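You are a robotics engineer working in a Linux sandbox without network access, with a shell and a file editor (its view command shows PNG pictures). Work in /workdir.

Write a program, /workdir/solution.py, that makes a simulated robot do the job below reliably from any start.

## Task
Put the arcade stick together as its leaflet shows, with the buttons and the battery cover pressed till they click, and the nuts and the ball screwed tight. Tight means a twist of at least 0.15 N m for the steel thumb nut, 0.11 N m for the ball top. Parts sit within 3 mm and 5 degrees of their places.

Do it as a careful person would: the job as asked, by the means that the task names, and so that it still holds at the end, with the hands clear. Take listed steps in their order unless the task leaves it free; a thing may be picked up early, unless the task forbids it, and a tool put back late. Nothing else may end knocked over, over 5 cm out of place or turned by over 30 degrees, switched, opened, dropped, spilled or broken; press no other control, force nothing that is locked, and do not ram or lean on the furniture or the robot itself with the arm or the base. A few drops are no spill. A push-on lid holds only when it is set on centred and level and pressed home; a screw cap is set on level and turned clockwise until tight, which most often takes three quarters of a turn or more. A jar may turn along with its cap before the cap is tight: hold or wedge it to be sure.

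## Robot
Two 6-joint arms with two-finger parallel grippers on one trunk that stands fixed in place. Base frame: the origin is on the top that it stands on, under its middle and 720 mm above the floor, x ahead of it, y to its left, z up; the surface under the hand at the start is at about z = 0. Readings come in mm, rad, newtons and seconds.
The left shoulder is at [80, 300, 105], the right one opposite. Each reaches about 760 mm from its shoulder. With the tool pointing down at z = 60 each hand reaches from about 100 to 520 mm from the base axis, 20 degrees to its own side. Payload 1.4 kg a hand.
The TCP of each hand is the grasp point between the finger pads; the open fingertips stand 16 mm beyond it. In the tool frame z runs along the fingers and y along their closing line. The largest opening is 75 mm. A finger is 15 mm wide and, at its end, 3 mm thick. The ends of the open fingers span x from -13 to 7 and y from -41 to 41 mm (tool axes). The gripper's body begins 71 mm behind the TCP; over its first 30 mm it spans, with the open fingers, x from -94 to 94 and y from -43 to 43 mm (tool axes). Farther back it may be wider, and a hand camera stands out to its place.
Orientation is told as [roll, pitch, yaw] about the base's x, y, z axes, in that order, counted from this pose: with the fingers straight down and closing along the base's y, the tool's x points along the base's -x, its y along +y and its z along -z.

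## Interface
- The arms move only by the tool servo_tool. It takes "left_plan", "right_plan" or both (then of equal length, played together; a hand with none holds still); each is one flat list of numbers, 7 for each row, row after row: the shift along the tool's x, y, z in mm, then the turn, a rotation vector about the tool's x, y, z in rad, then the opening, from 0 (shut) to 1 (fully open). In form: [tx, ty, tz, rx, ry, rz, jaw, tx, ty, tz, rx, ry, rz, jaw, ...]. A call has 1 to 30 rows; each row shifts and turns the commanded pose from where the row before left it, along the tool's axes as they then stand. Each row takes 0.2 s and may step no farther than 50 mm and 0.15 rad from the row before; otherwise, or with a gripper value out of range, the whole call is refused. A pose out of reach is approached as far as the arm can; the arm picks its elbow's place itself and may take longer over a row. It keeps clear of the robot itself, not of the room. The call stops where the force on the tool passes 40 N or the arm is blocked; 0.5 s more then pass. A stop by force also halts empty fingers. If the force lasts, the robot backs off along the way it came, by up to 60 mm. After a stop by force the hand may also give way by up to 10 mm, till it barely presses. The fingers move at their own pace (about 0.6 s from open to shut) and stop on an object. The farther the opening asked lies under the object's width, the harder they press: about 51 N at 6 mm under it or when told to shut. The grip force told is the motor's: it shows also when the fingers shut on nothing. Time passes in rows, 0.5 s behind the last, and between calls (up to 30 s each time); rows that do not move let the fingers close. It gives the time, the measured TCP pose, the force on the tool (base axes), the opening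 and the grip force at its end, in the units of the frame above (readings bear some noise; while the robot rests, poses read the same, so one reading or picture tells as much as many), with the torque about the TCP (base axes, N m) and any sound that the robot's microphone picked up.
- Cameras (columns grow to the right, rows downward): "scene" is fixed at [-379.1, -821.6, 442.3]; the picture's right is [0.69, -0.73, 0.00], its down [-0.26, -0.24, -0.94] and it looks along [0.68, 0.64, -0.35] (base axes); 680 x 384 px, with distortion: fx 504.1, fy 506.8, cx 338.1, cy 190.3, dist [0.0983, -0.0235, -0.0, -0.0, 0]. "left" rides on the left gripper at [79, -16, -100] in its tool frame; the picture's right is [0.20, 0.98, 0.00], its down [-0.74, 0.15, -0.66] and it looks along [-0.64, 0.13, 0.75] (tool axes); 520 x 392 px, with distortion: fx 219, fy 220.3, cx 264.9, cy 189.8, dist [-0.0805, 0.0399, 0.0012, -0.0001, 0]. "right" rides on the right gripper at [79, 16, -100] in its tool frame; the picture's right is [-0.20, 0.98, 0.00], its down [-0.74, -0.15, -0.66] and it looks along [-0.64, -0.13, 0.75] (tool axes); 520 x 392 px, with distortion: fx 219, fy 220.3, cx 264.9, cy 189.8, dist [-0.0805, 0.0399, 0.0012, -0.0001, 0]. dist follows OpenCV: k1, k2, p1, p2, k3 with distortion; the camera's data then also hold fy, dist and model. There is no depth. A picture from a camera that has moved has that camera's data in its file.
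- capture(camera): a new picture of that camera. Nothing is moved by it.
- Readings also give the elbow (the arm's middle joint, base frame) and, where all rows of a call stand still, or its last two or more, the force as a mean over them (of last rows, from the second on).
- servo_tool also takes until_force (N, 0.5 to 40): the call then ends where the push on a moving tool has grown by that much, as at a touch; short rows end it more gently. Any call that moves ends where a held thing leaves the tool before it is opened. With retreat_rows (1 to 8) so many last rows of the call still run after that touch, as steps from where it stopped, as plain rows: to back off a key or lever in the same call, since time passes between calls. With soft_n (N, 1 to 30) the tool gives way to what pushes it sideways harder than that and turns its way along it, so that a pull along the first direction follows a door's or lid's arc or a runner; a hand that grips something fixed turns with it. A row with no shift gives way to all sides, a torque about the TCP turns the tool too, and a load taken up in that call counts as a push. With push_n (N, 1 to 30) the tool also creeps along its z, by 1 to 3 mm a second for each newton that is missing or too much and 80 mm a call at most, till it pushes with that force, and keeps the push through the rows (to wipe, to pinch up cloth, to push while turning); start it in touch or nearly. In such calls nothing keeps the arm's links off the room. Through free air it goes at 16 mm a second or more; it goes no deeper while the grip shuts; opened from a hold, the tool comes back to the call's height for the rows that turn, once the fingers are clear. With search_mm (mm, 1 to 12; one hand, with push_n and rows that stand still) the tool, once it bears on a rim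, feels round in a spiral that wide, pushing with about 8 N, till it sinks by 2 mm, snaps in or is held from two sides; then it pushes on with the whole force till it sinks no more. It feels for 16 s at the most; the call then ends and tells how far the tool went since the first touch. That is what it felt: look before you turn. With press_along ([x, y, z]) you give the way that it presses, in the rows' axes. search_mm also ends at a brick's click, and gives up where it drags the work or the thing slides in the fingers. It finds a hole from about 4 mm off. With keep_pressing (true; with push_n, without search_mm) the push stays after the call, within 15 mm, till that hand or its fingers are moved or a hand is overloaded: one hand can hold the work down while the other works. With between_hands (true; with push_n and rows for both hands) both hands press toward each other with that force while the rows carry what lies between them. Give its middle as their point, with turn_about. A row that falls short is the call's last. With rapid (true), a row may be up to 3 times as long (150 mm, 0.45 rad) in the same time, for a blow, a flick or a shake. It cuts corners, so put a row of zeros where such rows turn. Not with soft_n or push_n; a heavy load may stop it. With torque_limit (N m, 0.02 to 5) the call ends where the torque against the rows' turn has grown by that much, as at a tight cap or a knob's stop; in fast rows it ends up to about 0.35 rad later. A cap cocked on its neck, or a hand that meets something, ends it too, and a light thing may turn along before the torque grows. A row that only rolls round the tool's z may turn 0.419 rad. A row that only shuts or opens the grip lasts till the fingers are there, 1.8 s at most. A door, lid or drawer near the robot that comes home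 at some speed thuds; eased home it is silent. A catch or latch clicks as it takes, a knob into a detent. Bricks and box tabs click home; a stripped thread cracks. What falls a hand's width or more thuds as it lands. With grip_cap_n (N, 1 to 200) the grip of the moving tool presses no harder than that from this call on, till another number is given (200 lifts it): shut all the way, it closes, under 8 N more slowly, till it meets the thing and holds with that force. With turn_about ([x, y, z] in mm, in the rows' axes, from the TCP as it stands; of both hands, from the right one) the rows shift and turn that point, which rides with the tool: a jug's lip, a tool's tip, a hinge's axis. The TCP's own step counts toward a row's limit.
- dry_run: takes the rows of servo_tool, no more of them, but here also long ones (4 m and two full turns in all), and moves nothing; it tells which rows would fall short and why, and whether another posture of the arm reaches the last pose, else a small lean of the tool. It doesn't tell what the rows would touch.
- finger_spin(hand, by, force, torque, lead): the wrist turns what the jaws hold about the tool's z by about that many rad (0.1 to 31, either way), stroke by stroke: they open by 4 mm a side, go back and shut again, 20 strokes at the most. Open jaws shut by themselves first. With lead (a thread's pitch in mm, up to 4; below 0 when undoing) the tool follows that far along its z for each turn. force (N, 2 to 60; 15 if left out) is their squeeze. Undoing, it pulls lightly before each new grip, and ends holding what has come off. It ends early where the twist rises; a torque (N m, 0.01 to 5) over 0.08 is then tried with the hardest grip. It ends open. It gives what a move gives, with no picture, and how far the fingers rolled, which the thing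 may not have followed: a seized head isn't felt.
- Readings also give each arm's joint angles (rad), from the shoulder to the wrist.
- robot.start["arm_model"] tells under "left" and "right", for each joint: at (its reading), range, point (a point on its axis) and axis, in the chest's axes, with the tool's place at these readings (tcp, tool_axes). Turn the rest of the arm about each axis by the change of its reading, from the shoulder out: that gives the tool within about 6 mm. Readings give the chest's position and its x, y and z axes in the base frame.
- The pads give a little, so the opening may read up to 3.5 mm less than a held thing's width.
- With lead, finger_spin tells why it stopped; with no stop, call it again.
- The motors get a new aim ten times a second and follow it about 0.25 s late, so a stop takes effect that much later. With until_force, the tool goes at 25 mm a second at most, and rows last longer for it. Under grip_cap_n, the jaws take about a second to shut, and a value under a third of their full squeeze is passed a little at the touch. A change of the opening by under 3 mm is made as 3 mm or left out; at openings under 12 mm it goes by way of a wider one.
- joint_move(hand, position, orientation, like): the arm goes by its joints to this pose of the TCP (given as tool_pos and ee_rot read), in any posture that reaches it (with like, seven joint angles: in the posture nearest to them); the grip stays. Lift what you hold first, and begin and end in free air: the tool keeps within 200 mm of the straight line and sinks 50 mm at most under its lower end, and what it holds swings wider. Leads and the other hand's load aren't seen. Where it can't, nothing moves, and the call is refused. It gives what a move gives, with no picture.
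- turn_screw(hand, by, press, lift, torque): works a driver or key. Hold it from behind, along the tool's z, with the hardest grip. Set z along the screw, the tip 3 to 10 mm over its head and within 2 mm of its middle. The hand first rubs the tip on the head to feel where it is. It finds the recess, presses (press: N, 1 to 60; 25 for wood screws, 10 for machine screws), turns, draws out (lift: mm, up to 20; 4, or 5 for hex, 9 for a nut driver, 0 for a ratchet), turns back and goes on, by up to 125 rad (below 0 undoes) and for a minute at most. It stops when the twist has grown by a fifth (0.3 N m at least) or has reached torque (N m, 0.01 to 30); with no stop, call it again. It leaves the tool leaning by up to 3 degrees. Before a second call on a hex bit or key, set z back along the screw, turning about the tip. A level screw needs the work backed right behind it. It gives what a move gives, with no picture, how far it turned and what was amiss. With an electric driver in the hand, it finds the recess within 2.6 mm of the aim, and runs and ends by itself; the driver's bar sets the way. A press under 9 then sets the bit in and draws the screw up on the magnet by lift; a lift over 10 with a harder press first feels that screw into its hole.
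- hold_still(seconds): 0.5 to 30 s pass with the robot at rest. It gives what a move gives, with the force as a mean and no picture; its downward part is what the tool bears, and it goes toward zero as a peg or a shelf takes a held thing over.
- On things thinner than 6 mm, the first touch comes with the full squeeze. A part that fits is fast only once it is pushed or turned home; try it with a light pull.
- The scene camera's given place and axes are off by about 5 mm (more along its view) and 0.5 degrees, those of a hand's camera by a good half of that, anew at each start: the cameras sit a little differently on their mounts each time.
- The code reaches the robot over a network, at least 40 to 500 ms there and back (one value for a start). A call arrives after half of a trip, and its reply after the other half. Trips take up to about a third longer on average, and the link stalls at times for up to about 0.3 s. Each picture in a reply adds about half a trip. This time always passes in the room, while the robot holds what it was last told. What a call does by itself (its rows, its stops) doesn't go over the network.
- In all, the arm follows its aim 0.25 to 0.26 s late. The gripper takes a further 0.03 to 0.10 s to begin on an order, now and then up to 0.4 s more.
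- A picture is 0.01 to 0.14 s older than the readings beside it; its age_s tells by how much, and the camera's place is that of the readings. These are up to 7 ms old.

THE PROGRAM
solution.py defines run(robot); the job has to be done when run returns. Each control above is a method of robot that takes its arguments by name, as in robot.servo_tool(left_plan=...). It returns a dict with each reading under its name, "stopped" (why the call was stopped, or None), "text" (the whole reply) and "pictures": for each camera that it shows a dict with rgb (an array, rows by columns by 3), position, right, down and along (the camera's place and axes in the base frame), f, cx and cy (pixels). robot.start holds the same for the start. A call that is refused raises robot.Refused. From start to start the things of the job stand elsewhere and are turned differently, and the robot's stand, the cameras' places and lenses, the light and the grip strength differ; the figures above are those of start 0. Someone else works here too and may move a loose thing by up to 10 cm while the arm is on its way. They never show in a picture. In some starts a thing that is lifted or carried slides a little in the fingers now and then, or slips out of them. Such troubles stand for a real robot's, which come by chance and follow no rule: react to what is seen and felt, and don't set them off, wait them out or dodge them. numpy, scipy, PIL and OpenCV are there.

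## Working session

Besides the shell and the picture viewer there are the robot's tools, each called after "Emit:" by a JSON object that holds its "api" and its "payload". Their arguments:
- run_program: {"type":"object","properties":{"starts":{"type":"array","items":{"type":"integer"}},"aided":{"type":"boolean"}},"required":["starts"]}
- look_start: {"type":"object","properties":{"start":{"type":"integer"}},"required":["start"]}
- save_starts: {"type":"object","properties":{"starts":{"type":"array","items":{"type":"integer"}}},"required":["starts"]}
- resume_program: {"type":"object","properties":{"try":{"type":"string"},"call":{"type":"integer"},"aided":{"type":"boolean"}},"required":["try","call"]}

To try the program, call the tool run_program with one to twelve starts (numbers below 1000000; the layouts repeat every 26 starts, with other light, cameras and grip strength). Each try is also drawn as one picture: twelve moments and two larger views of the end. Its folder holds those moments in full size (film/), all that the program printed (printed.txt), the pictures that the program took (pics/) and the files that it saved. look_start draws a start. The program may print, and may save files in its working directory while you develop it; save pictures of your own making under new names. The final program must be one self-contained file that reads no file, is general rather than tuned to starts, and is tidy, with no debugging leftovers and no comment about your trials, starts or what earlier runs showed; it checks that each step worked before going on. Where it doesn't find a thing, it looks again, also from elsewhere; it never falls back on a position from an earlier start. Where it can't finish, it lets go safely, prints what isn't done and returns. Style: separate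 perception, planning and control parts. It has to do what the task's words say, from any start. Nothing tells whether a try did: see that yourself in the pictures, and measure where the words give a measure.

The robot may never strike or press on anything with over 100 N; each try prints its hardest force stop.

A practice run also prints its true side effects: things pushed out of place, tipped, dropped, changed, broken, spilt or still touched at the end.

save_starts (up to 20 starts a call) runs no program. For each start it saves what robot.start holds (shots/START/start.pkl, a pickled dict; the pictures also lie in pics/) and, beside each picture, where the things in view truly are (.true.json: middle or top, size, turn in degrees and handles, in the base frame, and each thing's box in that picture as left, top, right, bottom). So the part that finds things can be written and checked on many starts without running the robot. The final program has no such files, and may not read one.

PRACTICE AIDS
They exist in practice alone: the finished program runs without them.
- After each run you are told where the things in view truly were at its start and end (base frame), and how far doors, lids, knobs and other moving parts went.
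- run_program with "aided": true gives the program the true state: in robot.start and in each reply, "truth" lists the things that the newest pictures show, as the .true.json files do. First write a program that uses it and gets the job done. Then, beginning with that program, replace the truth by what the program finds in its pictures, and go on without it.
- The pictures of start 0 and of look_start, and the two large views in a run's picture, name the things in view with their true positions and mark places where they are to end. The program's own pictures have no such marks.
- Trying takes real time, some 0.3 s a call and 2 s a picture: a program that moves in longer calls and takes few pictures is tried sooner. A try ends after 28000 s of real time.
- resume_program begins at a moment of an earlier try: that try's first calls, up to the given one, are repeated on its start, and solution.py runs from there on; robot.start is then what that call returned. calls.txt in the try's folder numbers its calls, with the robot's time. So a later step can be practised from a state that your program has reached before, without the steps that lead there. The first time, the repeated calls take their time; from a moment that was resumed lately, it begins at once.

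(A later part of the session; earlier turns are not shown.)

```bash
cd /workdir; cat src/00_head.py src/10_geometry.py src/20_kit.py
```

```text
"""Assemble the arcade stick with the right arm, in the order of its leaflet.

Lengths are in mm and angles in rad. A pose is a 4 x 4 matrix. The world frame is
the base frame, levelled so that z = 0 is the table. The file has five parts:
geometry, the kit, perception, planning and control, and the job that uses them.
"""
from collections import Counter
from contextlib import suppress
from dataclasses import dataclass
from functools import cache, cached_property, lru_cache, partial
from itertools import islice, product

import cv2
import numpy as np
from numpy.lib.stride_tricks import sliding_window_view
from scipy.ndimage import gaussian_filter1d
from scipy.optimize import least_squares
from scipy.spatial import ConvexHull
from scipy.spatial.transform import Rotation

DEG = np.pi / 180


class Trouble(Exception):
    """A step did not work out."""


class Lost(Trouble):
    """A part is neither in the hand nor standing on the table."""


# ======================================================================== geometry

def shift(x=0.0, y=0.0, z=0.0):
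    pose = np.eye(4)
    pose[:3, 3] = x, y, z
    return pose


def turn(axis, angle):
    """Turn about x, y or z (0, 1, 2); an array of angles gives a stack of poses."""
    cos, sin = np.cos(angle), np.sin(angle)
    i, j = (axis + 1) % 3, (axis + 2) % 3
    pose = np.zeros(np.shape(angle) + (4, 4)) + np.eye(4)
    pose[..., i, i] = pose[..., j, j] = cos
    pose[..., j, i], pose[..., i, j] = sin, -sin
    return pose


def nudge(step):
    """Pose of six numbers: a shift, then a rotation vector."""
    pose = shift(*step[:3])
    pose[:3, :3] = Rotation.from_rotvec(step[3:]).as_matrix()
    return pose


def step_of(pose):
    """The six numbers of a pose, or of each pose in a stack."""
    return np.concatenate([pose[..., :3, 3], Rotation.from_matrix(pose[..., :3, :3]).as_rotvec()], -1)


def inverse(pose):
    return np.linalg.inv(pose)


def carry(pose, points):
    return np.asarray(points, float) @ pose[:3, :3].T + pose[:3, 3]


def upright(x, y, z, yaw=0.0):
    return shift(x, y, z) @ turn(2, yaw)


def yaw_of(pose):
    return np.arctan2(pose[1, 0] - pose[0, 1], pose[0, 0] + pose[1, 1])


def tilt_of(pose):
    return np.arccos(np.clip(pose[2, 2], -1, 1))


def apart(pose, other):
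    """The distance of two poses as seen from above."""
    return np.linalg.norm(pose[:2, 3] - other[:2, 3])


def wrap(angle, period=2 * np.pi):
    return (angle + period / 2) % period - period / 2


def cross_matrix(v):
    return np.array([[0, -v[2], v[1]], [v[2], 0, -v[0]], [-v[1], v[0], 0]])


def adjoint(pose):
    """Maps a small step in the pose's own frame to the same motion in its parent's."""
    rot = pose[:3, :3]
    return np.block([[rot, cross_matrix(pose[:3, 3]) @ rot], [np.zeros((3, 3)), rot]])


def spread(mm, degrees):
    """Covariance of a step from its deviations (one number or three of each kind)."""
    return np.diag(np.r_[np.ones(3) * mm, np.ones(3) * degrees * DEG] ** 2)


def jacobian(function, at, delta=1e-5):
    base = function(at)
    return np.stack([(function(at + delta * e) - base) / delta for e in np.eye(len(at))], -1)


FINGERS_DOWN = np.diag([-1.0, 1.0, -1.0, 1.0])
ARM_FOOT = np.array([60.0, -300.0, 105.0])
FOOT_PLATE = np.array([45.0, 100.0])    # half its length and width
SHOULDER_OUT, UPPER_ARM, FOREARM, WRIST_DROP = 20.0, 264.0, (245.0, 60.0), 74.0
WRIST_TO_TCP = np.array([44.0, 0.0, 166.25])
JOINT_LOW = np.array([-2.583, -1.536, 0.035, -1.536, 0.035, -2.059])
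JOINT_HIGH = np.array([3.019, 2.059, 3.054, 1.536, 3.107, 2.059])


def arm_frames(joints):
    """Frames of the shoulder, the elbow, the two wrist joints and the tool."""
    q = np.moveaxis(np.asarray(joints), -1, 0)
    shoulder = shift(*ARM_FOOT) @ turn(2, q[0]) @ shift(SHOULDER_OUT) @ turn(1, q[1])
    elbow = shoulder @ shift(z=UPPER_ARM) @ turn(1, q[2] - np.pi / 2)
    pitch = elbow @ shift(FOREARM[0], 0, FOREARM[1]) @ turn(1, q[3] - np.pi / 2)
    wrist = pitch @ shift(z=-WRIST_DROP)
    tool = wrist @ turn(0, np.pi / 2 - q[4]) @ turn(2, -q[5]) @ FINGERS_DOWN @ shift(*WRIST_TO_TCP)
    return shoulder, elbow, pitch, wrist, tool


def tool_at(joints):
    return arm_frames(joints)[-1]


def joints_for(tool):
    """Elbow-up joint angles for a tool pose (or a stack); NaN where it is out of reach."""
    wrist = tool[..., :3, 3] - tool[..., :3, :3] @ WRIST_TO_TCP - ARM_FOOT
    swing = np.arctan2(wrist[..., 1], wrist[..., 0])
    m = turn(2, -swing) @ tool @ FINGERS_DOWN
    pitch = np.arctan2(m[..., 0, 2], m[..., 2, 2])
    side = -np.arcsin(np.clip(m[..., 1, 2], -1, 1))
    roll = np.arctan2(m[..., 1, 0], m[..., 1, 1])
    out = np.hypot(wrist[..., 0], wrist[..., 1]) - SHOULDER_OUT + WRIST_DROP * np.sin(pitch)
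    up = wrist[..., 2] + WRIST_DROP * np.cos(pitch)
    forearm = np.hypot(*FOREARM)
    cos = (out ** 2 + up ** 2 - UPPER_ARM ** 2 - forearm ** 2) / (2 * UPPER_ARM * forearm)
    bend = np.arccos(np.where(np.abs(cos) < 1, cos, np.nan))
    shoulder = np.arctan2(out, up) - np.arctan2(forearm * np.sin(bend), UPPER_ARM + forearm * np.cos(bend))
    elbow = bend + np.arctan2(FOREARM[1], FOREARM[0])
    return np.stack([swing, shoulder, elbow, pitch + np.pi - shoulder - elbow, np.pi / 2 - side, -roll], -1)


def joint_room(joints):
    """How far the nearest joint is from its limit; negative where the pose is out of reach."""
    return np.nan_to_num(np.minimum(joints - JOINT_LOW, JOINT_HIGH - joints).min(-1), nan=-1.0)


def all_round(count):
    """Directions spread evenly over the sphere."""
    up, swing = np.linspace(1, -1, count), np.arange(count) * np.pi * (3 - np.sqrt(5))
    return np.c_[np.sqrt(1 - up ** 2)[:, None] * np.c_[np.cos(swing), np.sin(swing)], up]


class Piece:
    """A convex solid, or a flat mark, given by its corner points.

    Its outline may not show at all, or may blend into the other pieces of the same thing.
    It has that thing's paint, unless it is dark."""

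    def __init__(self, points, outlined=True, blends=False, dark=False):
        self.points = np.asarray(points, float)
        self.outlined, self.blends, self.dark = outlined, blends, dark
        self.flat = np.ptp(self.points[:, 2]) < 1e-6
        self.centre = self.points.mean(0)
        self.radius = np.linalg.norm(self.points - self.centre, axis=1).max()
        if not self.flat:
            self.planes = np.unique(ConvexHull(self.points).equations.round(6), axis=0)

    def hides(self, eye, points, margin):
        """Which points cannot be seen from the eye, with the piece grown by the margin."""
        hidden = np.zeros(len(points), bool)
        if self.flat:
            return hidden
        rays, middle = points - eye, self.centre - eye
        aside = middle @ middle - (rays @ middle) ** 2 / np.einsum("ij,ij->i", rays, rays)
        near = aside < (self.radius + 2 * abs(margin)) ** 2
        if near.any():
            rate = self.planes[:, :3] @ rays[near].T + 1e-12
            cross = (margin - self.planes[:, :3] @ eye - self.planes[:, 3])[:, None] / rate
            enter, leave = np.where(rate < 0, cross, -np.inf).max(0), np.where(rate > 0, cross, np.inf).min(0)
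            hidden[near] = (enter < leave) & (enter < 1) & (leave > 0)
        return hidden

    def distance(self, points):
        """A lower bound of each point's distance from the piece; negative inside."""
        return (self.planes[:, :3] @ points.T + self.planes[:, 3:]).max(0)

    @cached_property
    def skin(self):
        """Points all over the piece's surface."""
        ways = all_round(int(20 + 4 * self.radius)) * np.ptp(self.points, axis=0)
        room = -self.planes[:, :3] @ self.centre - self.planes[:, 3]
        return self.centre + ways / (ways @ self.planes[:, :3].T / room).max(1)[:, None]

    @cached_property
    def lid(self):
        """Points on the piece's top, a few mm apart."""
        top = self.points[:, 2].max()
        rim = self.points[self.points[:, 2] > top - 0.35 * np.ptp(self.points[:, 2])]
        low, high = rim.min(0), rim.max(0)
        grid = np.stack(np.meshgrid(*(np.linspace(low[i], high[i], int((high[i] - low[i]) / 6) + 2) for i in (0, 1)),
                                    top - 0.01), -1).reshape(-1, 3)
        return np.vstack([rim[::1 + len(rim) // 40], grid[self.distance(grid) < 0.5]])


def lathe(profile, at=(0.0, 0.0), sides=48, **looks):
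    """A piece turned about a vertical axis, from (radius, height) pairs."""
    angles = np.arange(sides) * 2 * np.pi / sides
    return Piece([(at[0] + r * np.cos(a), at[1] + r * np.sin(a), z) for r, z in profile for a in angles], **looks)


def block(half_x, half_y, heights, at=(0.0, 0.0), corner=0.0, **looks):
    """A box, or with one height a flat rectangle, whose upright edges may be rounded."""
    arc = np.linspace(0, np.pi / 2, 5 if corner else 1)
    return Piece([(at[0] + sx * (half_x - corner + corner * np.cos(a)),
                   at[1] + sy * (half_y - corner + corner * np.sin(a)), z)
                  for z in heights for sx in (-1, 1) for sy in (-1, 1) for a in arc], **looks)


# ========================================================================= the kit
# The case's frame lies in the middle of its top: x to the player's right, y away from them.
# A part's frame lies in the middle of its foot.

CASE_TOP = 46.0
CASE_HALF = (134.7, 87.8)
RINGS = {"green": (100, 8), "yellow": (52, 10), "red": (4, 2),
         "purple": (96, -46), "orange": (48, -44), "blue": (0, -52)}
SMALL_HOLES = ((62, 63), (106, 63))
BAY, WELL = (-14, 59), (-88, -8)
STUDS = ((-88, -52), (-88, 36))
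STUD_TOP = 19.0

CASE_BODY = block(*CASE_HALF, (-CASE_TOP, 0), outlined=False)
CASE_STUDS = [lathe([(3, 0), (3, STUD_TOP)], at, outlined=False, sides=12) for at in STUDS]
CASE_HOLES = [block(27.55, 15.45, (-CASE_TOP, 9), BAY), block(22.75, 22.75, (-CASE_TOP, 9), WELL),
              *(lathe([(15.2, -CASE_TOP), (15.2, 9)], at, sides=16) for at in RINGS.values()),
              *(lathe([(11.6, -CASE_TOP), (11.6, 9)], at, sides=16) for at in SMALL_HOLES)]
CASE_MARKS = [block(*CASE_HALF, (0,)), block(27.55, 15.45, (0,), BAY), block(22.75, 22.75, (0,), WELL),
              *(lathe([(radius, 0)], at) for at in RINGS.values() for radius in (20.7, 15.2)),
              *(lathe([(11.6, 0)], at) for at in SMALL_HOLES)]

# A paint is a hue and its leeway in degrees, and ranges of saturation and brightness, under a warm white light.
WHITE_LIGHT = np.array([1.06, 1.0, 0.88])
PAINTS = {"red": (3, 10, (0.45, 1), (0.12, 1)), "orange": (24, 6.5, (0.78, 1), (0.38, 1)),
          "yellow": (53, 7.5, (0.7, 1), (0.3, 1)), "green": (115, 28, (0.35, 1), (0.15, 1)),
          "blue": (210, 16, (0.38, 1), (0.25, 1)), "purple": (285, 30, (0.28, 1), (0.18, 1)),
          "teal": (171, 16, (0.35, 1), (0.15, 1)), "white": (0, 180, (0, 0.34), (0.48, 1)),
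          "steel": (0, 180, (0, 0.42), (0.3, 1)), "grey": (0, 180, (0, 0.36), (0.17, 0.75)),
          "black": (0, 180, (0, 0.5), (0, 0.45)), "wood": (37, 9, (0.42, 0.92), (0.13, 1))}


def by_the_ends(grasp):
    """Whether the fingers close along a part's axis, for a pose of the tool in its frame."""
    return abs(grasp[2, 1]) > 0.7


@dataclass(eq=False)
class Kind:
    """What a sort of part looks like, and where the fingers take it."""
    name: str
    pieces: list
    paint: str
    face: Piece             # a flat patch that shows the paint from wherever it is seen
    grip_widths: tuple      # across its y, and for a box also across its x
    grip_height: float      # of the pads' hold, above the foot
    grip_depth: float       # how far the fingertips reach beyond that hold
    waist: float            # the height at which it is taken when it has fallen over
    period: float = 0.0     # the turn after which it looks the same; 0 if it is round
    shade: float = -1.0     # the height up to which its outline melts into its shadow on the table

    def __post_init__(self):
        self.solids = [piece for piece in self.pieces if not piece.flat]
        self.corners = np.vstack([piece.points for piece in self.solids])
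        self.height = self.corners[:, 2].max()
        self.radius = np.hypot(*self.corners[:, :2].T).max()
        self.middle = np.array([0, 0, self.height / 2])
        self.size = np.linalg.norm(self.corners - self.middle, axis=1).max()
        self.skin = np.vstack([piece.skin for piece in self.solids])
        self.dark = np.concatenate([np.full(len(piece.skin), piece.dark) for piece in self.solids])
        self.rise = self.height - self.grip_height + self.grip_depth    # how far it reaches up between the fingers

    def resting(self, turned):
        """Its pose when so turned, with its middle over the origin and its lowest point level with that."""
        pose = turned @ shift(*-self.middle)
        return shift(z=-carry(pose, self.corners)[:, 2].min()) @ pose

    def lies_flat(self, pose):
        """Whether it is turned so as to rest on a face that lies under its middle."""
        corners = (self.corners - self.middle) @ pose[:3, :3].T
        foot = corners[corners[:, 2] < corners[:, 2].min() + 0.1, :2]
        return len(foot) > 3 and np.linalg.norm(foot.mean(0)) < 1

    def out_of_square(self, grasp):
        """How far the fingers are from closing square on two sides of it, or on its ends if it is long enough."""
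        x, y, z = np.abs(grasp[:3, 1])
        if by_the_ends(grasp) and self.grip_widths[0] < self.height < 60:
            return np.hypot(x, y)
        return max(z, min(x, y) if len(self.grip_widths) > 1 else 0.0)

    def breadth(self, grasp):
        """Between the fingers, of the pieces that they can meet when they take it at its waist."""
        near = [piece.points for piece in self.solids if piece.distance(np.array([[0, 0, self.waist]]))[0] < 15]
        return np.ptp(np.vstack(near) @ grasp[:3, 1])

    def skew(self, grasp):
        """How far a box is from lying square between the fingers, for a pose of the tool in its frame."""
        angle = abs(wrap(np.arctan2(grasp[0, 1], grasp[1, 1]), np.pi / 2))
        return angle if len(self.grip_widths) > 1 and angle > 10 * DEG else 0.0

    def width(self, grasp):
        """Between the fingers."""
        skew = self.skew(grasp)
        return self.grip_widths[0 if abs(grasp[1, 1]) > 0.7 else -1] / np.cos(skew) + 14 * np.tan(skew)

    def opening(self, grasp):
        """That the fingers come down with."""
        return min(self.width(grasp) + 12, FULL_OPENING)

    def leeway(self, grasp):
        """How far from its middle a box can be taken, as a shift in its frame."""
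        across = int(abs(grasp[1, 1]) > 0.7)
        length, width = self.grip_widths[across], self.grip_widths[1 - across]
        return np.eye(2)[1 - across] * max(0.0, (length - width * np.tan(self.skew(grasp))) / 2 - 6)

    def awkward(self, grasp):
        """Whether a grip is askew, far off the middle, or leans so far that the camera cannot place the part."""
        return (self.skew(grasp) > 0 or np.hypot(*carry(grasp, [0, 0, FINGER_TIP])[:2]) > 8
                or tilt_of(grasp @ FINGERS_DOWN) > 20 * DEG)


def button(colour, radius):
    pieces = [lathe([(radius - 3.2, 0), (radius - 3.2, 16)], outlined=False, dark=True),
              lathe([(radius, 16), (radius, 19)]),
              lathe([(radius - 4, 19), (radius - 4, 27), (radius - 5, 28)], blends=True)]
    return Kind(f"{colour} button", pieces, colour, lathe([(radius - 1, 22)]), (2 * radius - 8,), 25.5, 3.5, 17)


BUTTONS = {"white": button("white", 14), **{colour: button(colour, 17) for colour in RINGS}}
BATTERY = Kind("battery pack", [block(27, 15, (0, 32)), block(12.8, 5.5, (32,))],
               "teal", block(27, 15, (24,)), (30, 54), 29, 3.5, 18, np.pi)
COVER = Kind("battery cover", [block(30.5, 19, (0.3, 13.7), corner=2), block(27.6, 15.6, (0.3,))],
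             "grey", block(30.7, 19, (11,)), (38, 61.4), 8.5, 5.5, 7, np.pi, 1)
JOYSTICK = Kind("joystick unit",
                [block(22, 22, (0, 22), dark=True), block(25.9, 58, (22, 29.8)), block(25.9, 58, (29.8,)),
                 lathe([(4.5, 29.8), (4.5, 66.8)], sides=16), lathe([(3, 66.8), (3, 75.3)], sides=16),
                 lathe([(3.4, 29.8)], (0, 44), sides=16), lathe([(3.4, 29.8)], (0, -44), sides=16)],
                "steel", block(25.9, 58, (29.8,)), (9,), 52, 12, 52, np.pi, 28)
NUT = Kind("thumb nut", [lathe([(11.5, 0), (11.5, 9)]), lathe([(11.5, 9)]), lathe([(2.9, 9)], sides=16)],
           "steel", lathe([(11.5, 9)]), (23,), 5, 3.5, 4.5)
SLEEVE = Kind("shaft sleeve", [lathe([(8.7, 0), (8.7, 32.6)]), lathe([(5.1, 32.6)])], "red", lathe([(8.7, 16)]),
              (17.4,), 23, 9, 19)
WASHER = Kind("dust washer", [lathe([(20.7, 0), (20.7, 3)]), lathe([(13.5, 3), (13.5, 10.8)], blends=True),
                              lathe([(9.6, 10.8)]), lathe([(9.6, 0)])], "black", lathe([(21, 4)]), (26.5,), 8.2, 3, 3)
BALL = Kind("ball top", [lathe([(17 * np.cos(a), 15 + 17 * np.sin(a)) for a in np.linspace(-1.08, 1.5, 14)], sides=32),
                         lathe([(3.2, 0)], sides=16)],
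            "red", lathe([(17, 15)]), (34,), 15, 8, 15)


@dataclass(eq=False)
class Step:
    """One part's way into the case. Heights are those of its foot above the case's top."""
    kind: Kind
    place: tuple
    entry: float            # where it first can meet anything
    inside: float           # it cannot get so low unless it has found its way in
    seat: float
    clicks: bool = False
    turns: float = 0.0      # the length of its thread


LEAFLET = [Step(BATTERY, BAY, 0, -5, -24), Step(COVER, BAY, 9, 5.5, 0, clicks=True),
           *(Step(BUTTONS["white"], at, 0, -5, -16, clicks=True) for at in SMALL_HOLES),
           *(Step(BUTTONS[colour], at, 0, -5, -16, clicks=True) for colour, at in RINGS.items()),
           Step(JOYSTICK, WELL, 0, -8, -22),
           *(Step(NUT, at, STUD_TOP, 15.5, 8, turns=6) for at in STUDS),
           Step(SLEEVE, WELL, 54, 40, 8), Step(WASHER, WELL, 41, 35, 8), Step(BALL, WELL, 54, 50.5, 44, turns=3)]

# A finger's cross sections: z, near and far x, and the inner and outer y at each of the two.
FINGER_SECTIONS = ((11.75, 6.4, -5.6, 0.0, 0.0, 2.4, 1.8), (-16.3, 7.8, -28.2, 0.2, 0.35, 6.4, 3.0),
                   (-52.0, 8.0, -61.3, 3.0, 5.6, 21.1, 18.0), (-71.0, 8.0, -94.0, 3.0, 5.6, 22.0, 22.0))
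FINGER_TIP, FULL_OPENING = 13.3, 75.0
HAND_BODY = block(52, 50, (-101, -70), (-42, 0), outlined=False)
CAMERA_MOUNT = block(45, 20, (-125, -84), (50, 12))
WRIST = lathe([(60, -210), (60, -101)], (-44, 0), sides=12)


def finger(side, width=0.0):
    corners = [[(x, side * (width / 2 + y), z) for x, y in ((near, inner), (near, outer), (far, inner_far),
                                                            (far, outer_far))]
               for z, near, far, inner, inner_far, outer, outer_far in FINGER_SECTIONS]
    return [Piece(corners[i] + corners[i + 1], outlined=i < 2) for i in range(len(corners) - 1)]


FINGERS = {side: finger(side) for side in (-1, 1)}


def hand_pieces(width):
    """The hand's pieces and their poses in the tool's frame."""
    return [(HAND_BODY, np.eye(4))] + [(piece, shift(y=side * width / 2))
                                       for side, pieces in FINGERS.items() for piece in pieces]
```

```bash
cd /workdir; cat src/35_fallen.py src/36_scene.py
```

```text
@dataclass
class Guess:
    weight: float       # of all that speaks for it
    likeness: float     # of the rough pose that it came from
    thing: Thing


class Imprint:
    """A view laid on a level plane round a point, so that a part is matched with it at many places at once."""
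    SLIDE, SPAN, WAYS = 50, 60, 8   # cells that the part may be shifted and may reach out; directions of edges

    def __init__(self, view, kind, middle):
        self.view, self.kind, self.middle, self.cell = view, kind, middle, 0.6 + kind.size / 50
        steps = np.arange(-self.SLIDE - self.SPAN, self.SLIDE + self.SPAN + 1) * self.cell
        cells = middle + np.stack(np.meshgrid(steps, steps, 0.0, indexing="ij"), -1).reshape(-1, 3)
        pixels, weight = (layer.reshape(len(steps), len(steps), -1) for layer in view.sight(cells))
        picture = view.picture
        sharp = [picture.edge_strength(pixels, turn(2, way * np.pi / self.WAYS)[:2, 0]) for way in range(self.WAYS)]
        edges = [(edge + cv2.blur(cv2.dilate(edge, np.ones((3, 3))), (3, 3))) / 2 - 0.35 for edge in sharp]
        own, black = (picture.sample(cv2.GaussianBlur(picture.painted(paint), (0, 0), 1.5), pixels) / 255
                      for paint in (kind.paint, "black"))
        all_over = np.maximum(0.5, 0.3 + 0.7 * cv2.GaussianBlur(own, (0, 0), kind.size / self.cell))
        layers = np.float32(edges + [own - all_over, black - 0.5]) * (weight[..., 0] > 0)
        self.windows = sliding_window_view(layers, (2 * self.SLIDE + 1,) * 2, (1, 2))

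    def _cells(self, points):
        """Where points of the world show on the plane, in cells from its middle."""
        eye = self.view.camera[:3, 3]
        depth = (self.middle[2] - eye[2]) / (points[..., 2:] - eye[2])
        return (eye + (points - eye) * depth - self.middle)[..., :2] / self.cell

    def likeness(self, pose, shifts):
        """How well paints and edges speak for a pose of the part, at each of some shifts."""
        kind, view = self.kind, self.view
        rim, _, normals = view.picture.outline(kind.pieces, view.back @ pose)
        eye = carry(inverse(pose), view.camera[:3, 3])
        shown = ~np.any([piece.hides(eye, kind.skin, -0.15) for piece in kind.solids], 0)
        ways = np.round(np.arctan2(normals[:, 1], normals[:, 0]) * self.WAYS / np.pi).astype(int) % self.WAYS
        points, layers = np.vstack([rim, kind.skin[shown]]), np.r_[ways, self.WAYS + kind.dark[shown]]
        stride = 1 + len(points) // 150
        cells = np.clip(np.round(self._cells(carry(pose, points[::stride]))), -self.SPAN, self.SPAN) + self.SPAN
        scores = stride * self.windows[layers[::stride], *cells.astype(int).T].sum(0)
        middle = carry(pose, kind.middle)
        slides = np.clip(np.round(self._cells(middle + shifts) - self._cells(middle)), -self.SLIDE, self.SLIDE)
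        return scores[*(slides + self.SLIDE).astype(int).T]


class Sighting:
    """Finds the pose of a part that may lie any way up near a place on a level floor, from several views of it."""
    VIEW_NOISE = spread(0.5, 0.5)
    FREE, FLAT = spread(1.5, 5.0), spread(1.5, [0.5, 0.5, 5.0])

    def __init__(self, kind, views, place, has_room):
        self.kind, self.views, self.place, self.has_room = kind, views, place, has_room
        self.imprints = [Imprint(view, kind, carry(place, kind.middle)) for view in views]

    def _lying(self):
        """The part every way up, with its lowest point on the floor."""
        steps = 2 * int(5.5 + self.kind.size / 16)
        for tilt, spin in product(np.linspace(0, np.pi, steps + 1), (0, np.pi / 2) if self.kind.period else (0,)):
            count = 2 * steps if self.kind.period else int(1.5 + (2 * steps - 1) * np.sin(tilt))
            pose = self.kind.resting(turn(1, tilt) @ turn(2, spin))
            yield from self.place @ turn(2, np.arange(count) * 2 * np.pi / count) @ pose

    def _placings(self, pose, shifts, groups):
        """For each group of the shifts, the likeness at the best of them, and the pose there."""
        scores = sum(imprint.likeness(pose, shifts) for imprint in self.imprints)
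        return [(scores[i], shift(*shifts[i]) @ pose) for i in (group[scores[group].argmax()] for group in groups)]

    def _seeds(self, placings, count):
        """So many of the likeliest placings for which there is room, and the likeliest of each tilt and spin."""
        placings = sorted((pair for pair in placings if self.has_room(pair[1])), key=lambda pair: -pair[0])
        firsts = {tuple(placings[i][1][2, :3].round(2)): i for i in reversed(range(len(placings)))}
        return [pair for i, pair in enumerate(placings) if i < count or i in firsts.values()]

    def _refined(self, likeness, pose, leeway):
        """The part laid on the edges of all views, and the weight of what speaks for it."""
        to_part = adjoint(inverse(pose) @ shift(*carry(pose, self.kind.middle)))
        covariance = to_part @ leeway @ to_part.T
        for view in self.views * 2:
            covariance = covariance + self.VIEW_NOISE
            fit = view.fit(self.kind.pieces, pose, covariance, 3.0)
            pose, covariance = fit.pose, np.linalg.inv(np.linalg.inv(covariance) + fit.information)
        fits = [view.fit(self.kind.pieces, pose, 2 * self.VIEW_NOISE, 2.0) for view in self.views]
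        seen = sum(fit.seen for fit in fits)
        thing = Thing(self.kind, pose, sum(fit.seen * fit.support for fit in fits) / (seen + 5))
        return Guess(seen * (thing.score - 0.6) + 0.3 * likeness, likeness, thing)

    def guesses(self, shifts):
        """The likeliest ways for the part to lie, so far shifted from the place; lying flat counts more."""
        by_distance, middle = np.argsort(np.hypot(*shifts.T[:2])), shift(*self.kind.middle)
        groups = by_distance, by_distance[:len(shifts) // 8 + 1], np.flatnonzero(shifts[:, 2] == 0)
        anywhere, close_by, on_floor = zip(*(self._placings(pose, shifts, groups) for pose in self._lying()))
        guesses = [self._refined(*seed, self.FREE) for seed in self._seeds(anywhere, 10) + self._seeds(close_by, 3)[:8]]
        for best in sorted(guesses, key=lambda guess: guess.weight)[-2:]:
            for axis, angle in product((0, 1), (-10 * DEG, 10 * DEG)):
                tipped = best.thing.pose @ middle @ turn(axis, angle) @ inverse(middle)
                guesses.append(self._refined(best.likeness, tipped, self.FREE))
        for seed in self._seeds((pair for pair in on_floor if self.kind.lies_flat(pair[1])), 3):
            guesses.append(self._refined(*seed, self.FLAT))
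            guesses[-1].weight *= 1.25
        return [guess for guess in guesses if self.has_room(guess.thing.pose)]


class Scene:
    """What the hand's camera has shown of the case, the parts and the rest of the table."""
    FAIR_FIT, FALLEN_FIT, GOOD_FIT, SURE_FIT = 0.62, 0.70, 0.73, 0.85
    CASE_SHIFT = spread([1.5, 1.5, 0.01], [0.01, 0.01, 0.5])

    def __init__(self, calibration):
        self.calibration = calibration
        self.loose, self.mounted = [], []
        self.clutter, self.bare, self.first_views = np.zeros((0, 3)), [], []

    def fixtures(self, case):
        """The solids that stand on the case, with their poses in the world."""
        return [(stud, case) for stud in CASE_STUDS] + [solid for thing in self.mounted for solid in thing.solids(case)]

    def standing(self, but=None):
        """The solids of the case, of what is on it and of the loose parts, with their poses in the world."""
        case = self.calibration.case()
        loose = [solid for thing in self.loose if thing is not but for solid in thing.solids()]
        return [(CASE_BODY, case)] + self.fixtures(case) + loose

    def view(self, shot, solids=None):
        """A shot's view, hidden by the hand and the given solids, or else by the case with what is on it."""
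        if solids is None:
            solids = [(CASE_BODY, self.calibration.case())] + self.fixtures(self.calibration.case())
        tool = self.calibration.tool(shot.stance.joints, shot.stance.drive)
        hand = [(piece, tool @ pose) for piece, pose in hand_pieces(shot.stance.width)]
        held = shot.held.solids(tool) if shot.held else []
        return View(shot.picture, tool @ self.calibration.seat(), [*hand, *held, *solids])

    # ------------------------------------------------------------------ the hand and the case

    def see_fingers(self, shot):
        """Learns the camera's seat on the hand from the outline of the empty fingers."""
        def clear(points):
            x, y, z = points.T
            apart_from_other = (shot.stance.width > 10) | (np.abs(y) > 1.2 + 0.12 * np.maximum(0, -z - 5)) & (x > 0)
            return (np.abs(z - FINGER_SECTIONS[1][0]) > 0.2) & (z > -50) & (x > -32) & apart_from_other
        calibration = self.calibration
        covariance = calibration.covariance[calibration.SEAT, calibration.SEAT] + calibration.TOOL_NOISE
        fit = shot.picture.fit(finger(-1, shot.stance.width) + finger(1, shot.stance.width),
                               inverse(calibration.seat()), covariance, (), 6.0, clear)
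        if fit.support > 0.5:
            calibration.add_finger_view(fit)

    def _fit_case(self, shot, seen, covariance, reach):
        """Fits the case's marks, from and to a pose in the camera's frame."""
        view = self.view(shot, ())
        blockers = view.blockers + [(piece, pose, 1.0) for piece, pose in self.fixtures(seen)]
        return shot.picture.fit(CASE_MARKS, seen, covariance, blockers, reach)

    def _case_by_rings(self, shot):
        """Fits the case with no regard to where it last stood; None if too few rings show."""
        view = self.view(shot, ())
        rough, known, found = ring_pattern(view)
        if len(known) < 3:
            return None
        pixels, guess = shot.picture.pixels(carry(view.back, found)), view.back @ rough
        covariance = self.calibration.view_noise(shot.stance, rough) + spread([20, 20, 0.01], [0.01, 0.01, 10])
        prior = np.linalg.cholesky(np.linalg.inv(covariance)).T

        def misfit(step):
            return np.r_[(shot.picture.pixels(carry(guess @ nudge(step), known)) - pixels).ravel(), prior @ step]
        seen = guess @ nudge(least_squares(misfit, np.zeros(6), loss="soft_l1", x_scale="jac").x)
        for reach in (8.0, 3.0):
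            fit = self._fit_case(shot, seen, covariance, reach)
            seen = fit.pose
        return fit if fit.seen > 100 and fit.support > 0.6 else None

    def see_case(self, shot):
        """Learns from the case in a picture; gives its pose as seen from there, or None if it is not seen."""
        calibration, fit = self.calibration, None
        if calibration.knows_case:
            expected, covariance = calibration.case_in_view(shot.stance)
            fit = self._fit_case(shot, expected, covariance + self.CASE_SHIFT, 8.0)
            if fit.seen < 40:
                return None
        if fit is None or fit.support < 0.6:
            fit = self._case_by_rings(shot)
            if fit is None:
                return None
        if calibration.knows_case:
            moved = step_of(inverse(expected) @ fit.pose)[[0, 1, 5]]
            leeway = 3 * np.sqrt(np.diag(covariance))[[0, 1, 5]] + [1.5, 1.5, 0.6 * DEG]
        if not calibration.knows_case or (np.abs(moved) > leeway).any():
            calibration.add_case_place(calibration.camera(shot.stance) @ fit.pose)
        calibration.add_view(shot.stance, fit)
        return calibration.camera(shot.stance) @ fit.pose

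    # ------------------------------------------------------------------ loose parts

    def known(self, kind):
        return [thing for thing in self.loose if thing.kind is kind]

    def among_others(self, thing, views):
        """The views, hidden also by the loose parts round a thing."""
        others = [solid for other in self.loose if other is not thing and apart(other.pose, thing.pose) < 120
                  for solid in other.solids()]
        return [view.behind(others) for view in views]

    def vacant(self, place):
        """Whether a part may stand at a place: within reach, and not within anything known."""
        return within_reach(place.pose[:2, 3], self.clutter[:, :2]) and not any(it.covers(place) for it in self.loose)

    def candidates(self, kind, views):
        """What shows whole and might be a part of a kind that stands on the table; the likeliest first."""
        places = filter(self.vacant, likely_places(kind, views))
        return filter(None, (examine(place, self.among_others(place, views), share=0.85) for place in places))

    def take_stock(self, shots, kinds, least):
        """Checks the known parts that show, and looks for missing ones that fit at least so well.

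        Of look-alikes the best fit wins. The joystick unit comes first, as its plate's ends look like the cover."""
        views = [self.view(shot) for shot in shots]
        for thing in list(self.loose):
            again = examine(thing, self.among_others(thing, views), 0.2)
            if again and again.score > self.FAIR_FIT:
                thing.pose = again.pose
            elif again and again.score < 0.5:
                self.loose.remove(thing)
        missing = Counter(kinds) - Counter(thing.kind for thing in self.loose)
        found = [thing for kind, count in missing.items() for thing in islice(self.candidates(kind, views), count + 4)]
        for thing in sorted(found, key=lambda thing: (thing.kind is not JOYSTICK, -thing.score)):
            if thing.score > least and missing[thing.kind] and self.vacant(thing):
                missing[thing.kind] -= 1
                self.loose.append(thing)

    def dismiss(self, thing):
        """Forgets a part that the fingers did not find, and takes nothing that shows there for one again."""
        self.loose.remove(thing)
        self.clutter = np.vstack([self.clutter, thing.pose[:3, 3]])

    def map_clutter(self, shots):
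        """Notes bare patches of the table, and takes what hides a wide one for a slope that rises away from the arm.

        Whatever stands beyond the table's edge is taken for a low wall along it."""
        self.first_views = [self.view(shot, self.standing()) for shot in shots]
        layers = [view.from_above("wood", 0.0) for view in self.first_views]
        seen = sum(weight for _, weight in layers) > 0
        bare = np.any([shown * weight > 0.04 for shown, weight in layers], 0)
        roomy = cv2.blur(bare.astype(np.float32), (21, 21)) > 0.97
        self.bare = [at for at in CELLS[::8, ::8][roomy[::8, ::8]] if at[1] > TABLE_SIDES[0] + 50]
        own_foot = (np.abs(CELLS - ARM_FOOT[:2]) < FOOT_PLATE + 35).all(-1)
        covered = cv2.morphologyEx((seen & ~bare & ~own_foot).astype(np.uint8), cv2.MORPH_CLOSE, np.ones((3, 3)))
        narrow, wide = (cv2.morphologyEx(covered, cv2.MORPH_OPEN, np.ones((size, size))) for size in (7, 15))
        height = np.zeros(covered.shape)
        for i in range(1, len(height)):
            height[i] = wide[i] * (height[i - 1] + 2.1 * CELL)
        beyond = narrow * (np.abs(CELLS[..., 0] - 300) < 200) * (CELLS[..., 1] < TABLE_SIDES[0] + 40)
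        height = np.maximum(height, 100.0 * beyond.any(0))
        cells, height = CELLS[::2, ::4].reshape(-1, 2), height[::2, ::4].ravel()
        self.clutter = np.vstack([np.c_[cells, np.full(len(cells), z)][height >= z] for z in np.arange(5, 260, 15.0)])

    # ------------------------------------------------------------------ a part that has fallen

    def floor_under(self, points):
        """The height of the case's top for points over it, else that of the table."""
        return CASE_TOP * (np.abs(carry(inverse(self.calibration.case()), points)[..., :2]) < CASE_HALF).all(-1)

    def beside_holes(self, points):
        """How far points are from the nearest of the case's holes."""
        points = carry(inverse(self.calibration.case()), points)
        return np.min([hole.distance(points) for hole in CASE_HOLES], 0)

    def has_room(self, kind, pose):
        """Whether a part could lie so: neither where its twin is, nor within the case's walls."""
        case, skin = self.calibration.case(), carry(pose, kind.skin)
        twins = [twin.pose for twin in self.known(kind)] + [case @ at.pose for at in self.mounted if at.kind is kind]
        in_walls = (CASE_BODY.distance(carry(inverse(case), skin)) < -2.5) & (self.beside_holes(skin) > 2)
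        return in_walls.mean() < 0.03 and all(apart(twin, pose @ shift(*kind.middle)) > 10 for twin in twins)

    def traces(self, kind, shots, lost_at):
        """Places on the table and on the case where such a part may have come to lie; the likeliest first."""
        views, high = [self.view(shot, self.standing()) for shot in shots], self.clutter[self.clutter[:, 2] > 60, :2]
        found = [patch for floor in FLOORS for patch in new_patches(kind, views, self.first_views, floor)
                 if self.floor_under(patch.pose[:3, 3]) == floor and within_reach(patch.pose[:2, 3], high)
                 and ((patch.pose[:2, 3] - ARM_FOOT[:2]) * [1, -1] > FOOT_PLATE).any()]
        found.sort(key=lambda patch: np.hypot(apart(patch.pose, lost_at), 100) / patch.score)
        return [patch.pose for patch in found]

    def see_fallen(self, kind, shots, place):
        """The part as it lies near a place, or None if it is not there."""
        solids = [(piece, pose) for piece, pose in self.standing()
                  if apart(pose @ shift(*piece.centre), place) < 70 + kind.size + piece.radius]
        views, guesses = [self.view(shot, solids) for shot in shots], []
        steps = np.arange(-22 - 0.6 * kind.size, 22 + 0.6 * kind.size, 1.5)
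        for floor, levels in FLOORS.items():
            origin = shift(*place[:2, 3], floor)
            shifts = np.array([at for at in product(steps, steps, levels) if np.hypot(*at[:2]) < steps[-1]])
            spots = carry(origin, shifts)
            shifts = shifts[(self.floor_under(spots) == floor)
                            & ((shifts[:, 2] >= 0) | (self.beside_holes(spots) < kind.size - 18))]
            if (shifts[:, 2] == 0).any():
                guesses += Sighting(kind, views, origin, partial(self.has_room, kind)).guesses(shifts)
        thing = max(guesses, key=lambda guess: guess.weight).thing if guesses else None
        if thing and thing.stands:
            foot, floor = thing.pose[2, 3], self.floor_under(thing.pose[:3, 3])
            thing = examine(Thing(kind, thing.upright_on(floor if abs(foot - floor) < 4 else foot)), views)
        return thing if thing and thing.score > self.FALLEN_FIT else None

    # ------------------------------------------------------------------ the part in the hand

    def see_grasped(self, shot, thing):
        """The part in the tool's frame, from a picture in which it is gripped and still stands on the table."""
        fit = self.view(shot).fit_standing(thing.kind, thing.pose, upright_spread(thing.kind, 2.0, 2.0, 0.2), 4.0)
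        tool = self.calibration.tool(shot.stance.joints, shot.stance.drive)
        return Thing(thing.kind, inverse(tool) @ fit.pose, fit.support)

    def see_held(self, shot):
        """The held part again. It may have sunk in the fingers or, less likely, have swung in them."""
        held, tool = shot.held, self.calibration.tool(shot.stance.joints, shot.stance.drive)
        view, to_part = self.view(shot, ()), adjoint(inverse(held.pose))

        def fitted(covariance, reach, doubt):
            pose = tool @ held.pose
            for window in (reach, 2.0):
                fit = view.fit(held.kind.pieces, pose, covariance, window)
                pose = fit.pose
            return Thing(held.kind, inverse(tool) @ pose, fit.support - doubt)
        best = max(fitted(spread([0.1, 0.1, 1.0], 0.1), 2.5, 0.0), fitted(spread([0.1, 0.1, 5.0], 0.1), 12.0, 0.1),
                   fitted(to_part @ spread([2.0, 0.3, 4.0], [0.5, 5.0, 0.5]) @ to_part.T, 16.0, 0.2),
                   key=lambda thing: thing.score)
        return best if best.score > 0.68 and np.linalg.norm((best.pose - held.pose)[:3, 3]) > 1.0 else held

    def see_mounted(self, shot, case, thing, mm):
        """A part on the case, fitted to a picture that shows the case at the given pose."""
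        view = self.view(shot, [(CASE_BODY, case @ shift(z=-1.0))] + self.fixtures(case))
        fit = view.fit(thing.kind.pieces, case @ thing.pose, upright_spread(thing.kind, mm, mm, 0.1), 3.0)
        return Thing(thing.kind, inverse(case) @ fit.pose, fit.support)
```

```bash
cd /workdir; cat src/40_planner.py
```

```text
# ======================================================================== planning

TRAVEL_HEIGHT = 148.0
MOST_LEAN = 40 * DEG
DRAG = 70.0
RELOCATION = 20.0   # the cost of setting a part down elsewhere for a better grip
STRAIGHT_ELBOW = np.arctan2(FOREARM[1], FOREARM[0])
NEAR_FOOT, NEAR_TRUNK = 235.0, 62 * DEG     # the reach under which, and the bearing from which, the arm is cramped
ARM_BASE = np.vstack([*(block(*FOOT_PLATE, (0, z), ARM_FOOT[:2]).lid for z in (30, 60)),
                      *(lathe([(48, z)], ARM_FOOT[:2], sides=24).points for z in range(70, 165, 15))])

# The sweep over the table: bearing from the arm's foot (degrees), distance, and the hand's roll (degrees).
SWEEP = ((-28, 170, -62), (-15, 300, -55), (-22, 330, 10), (-30, 230, 25), (10, 200, 0),
         (12, 325, 0), (40, 345, -20), (45, 320, 40), (58, 240, -35), (56, 225, 40))
# Views of the case: x and y from its middle, height, the hand's yaw and lean (degrees), and the opening.
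CASE_VIEWS = ((-20, 90, 150, -40, 0, 75), (-50, -40, 165, 20, 0, 75), (-10, -110, 160, 70, 0, 0),
              (50, -10, 120, 100, 0, 40), (10, 0, 125, 0, 0, 0), (-30, -10, 130, 0, 25, 75),
              (-20, 10, 110, 20, 15, 0), (50, -10, 120, -70, 0, 75))


def bearing(tool):
    return np.arctan2(tool[1, 3] - ARM_FOOT[1], tool[0, 3] - ARM_FOOT[0])


def reach(tool):
    return apart(tool, shift(*ARM_FOOT))


def outward(tool, by):
    return shift(by * np.cos(bearing(tool)), by * np.sin(bearing(tool))) @ tool


def hand_pose(point, yaw, lean=0.0):
    """The tool at a point with the fingers down, leaned about their closing line toward the camera."""
    return upright(*point, yaw) @ turn(1, -lean) @ FINGERS_DOWN


def pinch_pose(point, depth, yaw, lean):
    """The tool with its pads on a point. However it leans, its fingertips end so far under that."""
    beyond = (depth - FINGER_SECTIONS[0][1] * abs(np.sin(lean))) / np.cos(lean)
    return hand_pose(point, yaw, lean) @ shift(z=beyond - FINGER_TIP)


def grasp_pose(kind, yaw, lean=0.0):
    """The tool in a standing part's frame."""
    return pinch_pose((0, 0, kind.grip_height), kind.grip_depth, yaw, lean)


def poised(held):
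    """The tool with its part resting at the origin, as nearly upright as the hand can lean."""
    grasp, lean = inverse(held.pose), np.arctan2(held.pose[0, 2], -held.pose[2, 2])
    if by_the_ends(grasp):
        return held.kind.resting(FINGERS_DOWN @ held.pose) @ grasp
    excess = lean - np.clip(lean, -MOST_LEAN, MOST_LEAN)
    return held.kind.resting(nudge(np.r_[0, 0, 0, -excess * grasp[:3, 1]])) @ grasp


def leaned_over(tool):
    """The tool leaned as far the other way about the fingers' closing line."""
    return tool @ turn(1, 2 * np.arctan2(-tool[2, 0], -tool[2, 2]))


def shortfall(value, wanted, scale):
    return (max(0.0, wanted - value) / scale) ** 2


class Planner:
    """Chooses poses of the tool that the arm reaches with ease and that keep the hand off other things."""

    def __init__(self, scene, arm):
        self.scene, self.calibration, self.arm = scene, scene.calibration, arm

    # ------------------------------------------------------------------ judging a pose

    def strain(self, tool):
        """Grows toward the joints' limits and a straight elbow; infinite out of reach."""
        joints = self.calibration.joints(tool)
        room, bend = joint_room(joints), joints[2] - STRAIGHT_ELBOW
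        return np.inf if room < 0.04 or bend < 0.25 else shortfall(room, 0.2, 0.1) + shortfall(bend, 0.9, 0.2)

    def obstacles(self, near, but=None):
        """Points on all that stands round a place."""
        points = np.vstack([self.scene.clutter, *(carry(pose, piece.lid) for piece, pose in self.scene.standing(but))])
        return points[np.linalg.norm(points[:, :2] - near[:2, 3], axis=1) < 240]

    @staticmethod
    def clearance(tool, opening, obstacles):
        """How near the hand comes to anything that stands higher than its fingertips."""
        points = obstacles[obstacles[:, 2] > carry(tool, [0, 0, FINGER_TIP])[2] - 1]
        pieces = hand_pieces(opening) + [(CAMERA_MOUNT, np.eye(4)), (WRIST, np.eye(4))]
        return min(piece.distance(carry(inverse(tool @ pose), points)).min(initial=np.inf) for piece, pose in pieces)

    def foot_room(self, tool):
        """About how near the hand comes to its own arm's foot."""
        return self.clearance(tool, 50, ARM_BASE) if reach(tool) < NEAR_FOOT + 40 else np.inf

    def cost(self, tool, rise, opening, obstacles):
        """Of working at a pose, which the tool must reach straight down from so much higher."""
        strain = max(self.strain(tool), self.strain(shift(z=rise) @ tool))
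        clearance = self.clearance(tool, opening, obstacles) if strain < np.inf else -np.inf
        room = self.foot_room(tool) if clearance > -3 else -np.inf
        if room < -10:
            return np.inf
        roll = wrap(yaw_of(tool @ FINGERS_DOWN) - bearing(tool))
        return strain + 0.2 * roll ** 2 + shortfall(clearance, 14, 3.5) + shortfall(room, 20, 12)

    def cheapest(self, options, opening=lambda tool: None, depth=0.0):
        """Of (cost, pose) pairs, the best pose that the robot lets the tool reach and press so far down from."""
        for cost, tool in sorted(options, key=lambda option: option[0]):
            if cost == np.inf:
                break
            if reach(tool) > NEAR_FOOT and bearing(tool) < NEAR_TRUNK:
                return tool
            poses = self.route(self.arm.tool, tool) + [shift(z=-depth) @ outward(tool, -4)]
            joints = [self.calibration.joints(pose) for pose in poses]
            if min(map(joint_room, joints)) > 0 and self.arm.may_pass(joints, opening(tool)):
                return tool
        raise Trouble("the hand finds no way to a place")

    # ------------------------------------------------------------------ getting about

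    def raised(self, tool, height):
        """The tool at another height, leaned back as far as the arm needs; near its foot it may stay lower."""
        frame, room = upright(*tool[:3, 3], bearing(tool)), min(10.0, self.foot_room(tool)) - 2
        for z in np.arange(height, min(tool[2, 3], height - 45), -10):
            poses = (shift(z=z - tool[2, 3]) @ frame @ turn(1, -lean) @ inverse(frame) @ tool
                     for lean in np.arange(0, 50, 2) * DEG)
            pose = next((pose for pose in poses if self.strain(pose) < np.inf), None)
            if pose is not None and self.foot_room(pose) > room:
                return pose
        return tool

    def way_out(self, tool, wide=True):
        """Straight up to a safe height and, if it is to be wide, well away from the arm's foot."""
        heights = [*np.arange(tool[2, 3] + 20, TRAVEL_HEIGHT - 10, 30), max(TRAVEL_HEIGHT, tool[2, 3])]
        poses = [self.raised(tool, height) for height in heights]
        if wide and reach(tool) < NEAR_FOOT - 35:
            poses.append(self.raised(outward(poses[-1], NEAR_FOOT - 25 - reach(tool)), heights[-1]))
        return poses

    def route(self, start, goal):
        """Up, across and down."""
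        wide = apart(start, goal) > 25 or abs(wrap(yaw_of(start @ FINGERS_DOWN) - yaw_of(goal @ FINGERS_DOWN))) > 0.4
        return self.way_out(start, wide) + self.way_out(goal, wide)[::-1] + [goal]

    def sweep(self):
        poses = [hand_pose((upright(*ARM_FOOT[:2], 0, swing * DEG) @ [distance, 0, 155, 1])[:3], (swing + roll) * DEG)
                 for swing, distance, roll in SWEEP]
        return [self.raised(pose, pose[2, 3]) for pose in poses]

    def case_views(self):
        middle = self.calibration.case()[:2, 3]
        return [(self.raised(hand_pose((*middle + (x, y), z), yaw * DEG, lean * DEG), z), opening)
                for x, y, z, yaw, lean, opening in CASE_VIEWS]

    def views_of(self, place):
        """Up to four poses from which the camera looks at a place from different sides."""
        poses = [self.raised(upright(*place[:2, 3], TRAVEL_HEIGHT, bearing(place) + roll) @ shift(-30) @ FINGERS_DOWN,
                             TRAVEL_HEIGHT) for roll in np.arange(-105, 106, 35) * DEG]
        poses = [pose for pose in poses if self.cost(pose, 0, 0, self.obstacles(pose)) < 15]
        return poses[::1 + len(poses) // 6][:4]

    # ------------------------------------------------------------------ handling parts

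    def _placings(self, step, held):
        case, kind = self.calibration.case(), step.kind
        obstacles = self.obstacles(case @ shift(*step.place))
        tools = [case @ upright(*step.place, step.seat, yaw) @ inverse(held)
                 for yaw in np.arange(0, 2 * np.pi - 0.01, kind.period or 15 * DEG)]
        return [(self.cost(tool, step.entry - step.seat + 12, kind.width(inverse(held)) + 10, obstacles), tool)
                for tool in tools]

    def placing_cost(self, step, held):
        return np.inf if step.kind.awkward(inverse(held)) else min(cost for cost, _ in self._placings(step, held))

    def placing(self, step, held):
        """The part's best yaw on the case; held is its pose in the tool's frame."""
        tool = self.cheapest(self._placings(step, held), depth=22.0 if step.clicks else 8.0)
        return yaw_of(inverse(self.calibration.case()) @ tool @ held)

    def grasp(self, thing, step):
        """The best pose of the tool in a part's frame, for taking it up and for setting it in.

        If need be it is an awkward one that only does to move the part elsewhere."""
        @cache
        def afterwards(yaw, lean):
            return min(self.placing_cost(step, inverse(grasp_pose(kind, yaw, lean))), RELOCATION)
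        kind, obstacles, options = thing.kind, self.obstacles(thing.pose, thing), []
        ends = (0, -1, 1) if len(kind.grip_widths) > 1 and reach(thing.pose) < NEAR_FOOT else (0,)
        for lean, yaw, end in product(np.arange(-32, 41, 8) * DEG, np.arange(0, 360, 15) * DEG, ends):
            grasp = grasp_pose(kind, yaw, lean)
            grasp = shift(*end * kind.leeway(grasp)) @ grasp if end else grasp
            skew, opening = kind.skew(grasp), kind.opening(grasp)
            if skew < 35 * DEG and opening > kind.width(grasp) + 7:
                cost = self.cost(thing.pose @ grasp, kind.rise + 10, opening, obstacles)
                if cost < np.inf:
                    cost += 10 * skew + (RELOCATION + 1 if end else afterwards(yaw if kind.period else 0.0, lean))
                    options.append((cost + (lean / 0.3) ** 2 + 1.5 * (opening > 62), thing.pose @ grasp))
        back = inverse(thing.pose)
        return back @ self.cheapest(options, lambda tool: kind.opening(back @ tool))

    def waist_grasp(self, thing):
        """The tool's pose and opening to take a fallen part square to its sides, as nearly from its top as can be.

        A long part that lies along a wall may have to be taken by its ends."""
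        def opening(tool):
            return min(kind.breadth(inverse(thing.pose) @ tool) + 14, FULL_OPENING)
        kind, obstacles, options = thing.kind, self.obstacles(thing.pose), []
        waist, middle = carry(thing.pose, [(0, 0, kind.waist), kind.middle])
        floor = max(carry(thing.pose, kind.corners)[:, 2].min(), self.scene.floor_under(waist))
        for yaw, lean in product(np.arange(0, 360, 5) * DEG, np.linspace(-MOST_LEAN, MOST_LEAN, 9)):
            grasp = inverse(thing.pose) @ hand_pose(waist, yaw, lean)
            point = middle if by_the_ends(grasp) else waist
            if kind.out_of_square(grasp) < 0.25:
                tool = pinch_pose(point, min(9.0, point[2] - floor - 2.5), yaw, lean)
                cost = max(self.cost(shift(z=up) @ tool, 45 - up, opening(tool), obstacles) for up in (0, 15, 30))
                options.append((cost + 40 * kind.out_of_square(grasp) + tilt_of(grasp @ FINGERS_DOWN) / (4 * DEG), tool))
        tool = self.cheapest(options, opening)
        return tool, opening(tool)

    def drag(self, thing):
        """How shut fingertips, pressed on its top, slide a part into the open: the tool's first pose, and its shift."""
        obstacles = self.obstacles(thing.pose, thing)
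        around = np.vstack([obstacles, ARM_BASE]) * [1, 1, 0] + [0, 0, 1]

        def merit(way):
            poses = [shift(*share * way) @ thing.pose for share in np.linspace(0, 1, 7)]
            rooms = [min(piece.distance(carry(inverse(pose), around)).min() for piece in thing.kind.solids)
                     for pose in poses]
            return 4 * min(*rooms, 8) + min(rooms[-1], 40) - abs(reach(poses[-1]) - 300) / 2
        way = max((DRAG * turn(2, angle)[:2, 0] for angle in np.arange(0, 360, 7.5) * DEG), key=merit)
        top = carry(thing.pose, [0, 0, thing.kind.height])
        tools = [hand_pose(top, yaw, lean) @ shift(z=-FINGER_TIP)
                 for yaw, lean in product(np.arange(0, 360, 10) * DEG, np.arange(-32, 41, 8) * DEG)]
        options = [(sum(self.cost(shift(*share * way) @ tool, 15, 0, obstacles) for share in (0, 0.5, 1))
                    + (tilt_of(tool @ FINGERS_DOWN) / 0.15) ** 2, tool) for tool in tools]
        return self.cheapest(options, lambda _: 0, depth=10.0), way

    def parking(self, held):
        """The best pose of the tool for setting the held part down on a bare patch of the table.

        A part that cannot be stood up in one go needs room to be taken again from the other side."""
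        def cost(tool):
            later = 0.0 if stands else min(self.cost(leaned_over(tool), 20, opening, obstacles), 2 * RELOCATION)
            return self.cost(tool, 20, opening, obstacles) + later
        here, opening, pose, options = self.arm.tool, self.arm.width + 14, poised(held), []
        stands = tilt_of(pose @ held.pose) < DEG
        for spot in (shift(*at) for at in self.scene.bare):
            obstacles = self.obstacles(spot)
            room = np.linalg.norm(obstacles[:, :2] - spot[:2, 3], axis=1).min(initial=np.inf) - held.kind.radius
            if room > 8 and 200 < reach(spot) < 430 and abs(bearing(spot)) < NEAR_TRUNK:
                extra = shortfall(room, 35, 12) + apart(spot, here) / 150
                options += [(cost(tool) + extra, tool) for tool in spot @ turn(2, np.arange(0, 360, 45) * DEG) @ pose]
        return self.cheapest(options)

    def stroke(self, kind, seat):
        """The widest turn that the hand can make round a screwed part: its middle pose, and half its angle."""
        obstacles, runs, pitch = self.obstacles(seat), [[]], 3.5 * DEG
        for roll in np.arange(126 * DEG, -127 * DEG, -pitch):
            tool = shift(*seat[:3, 3]) @ grasp_pose(kind, bearing(seat) + roll)
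            if (self.strain(tool) < 1.5 and self.foot_room(tool) > 15
                    and self.clearance(tool, kind.width(tool) + 8, obstacles) > 4):
                runs[-1].append(tool)
            else:
                runs.append([])
        run = max(runs, key=len)
        if len(run) < 15:
            raise Trouble(f"there is no room to turn the {kind.name}")
        return run[len(run) // 2], (len(run) - 1) // 2 * pitch
```

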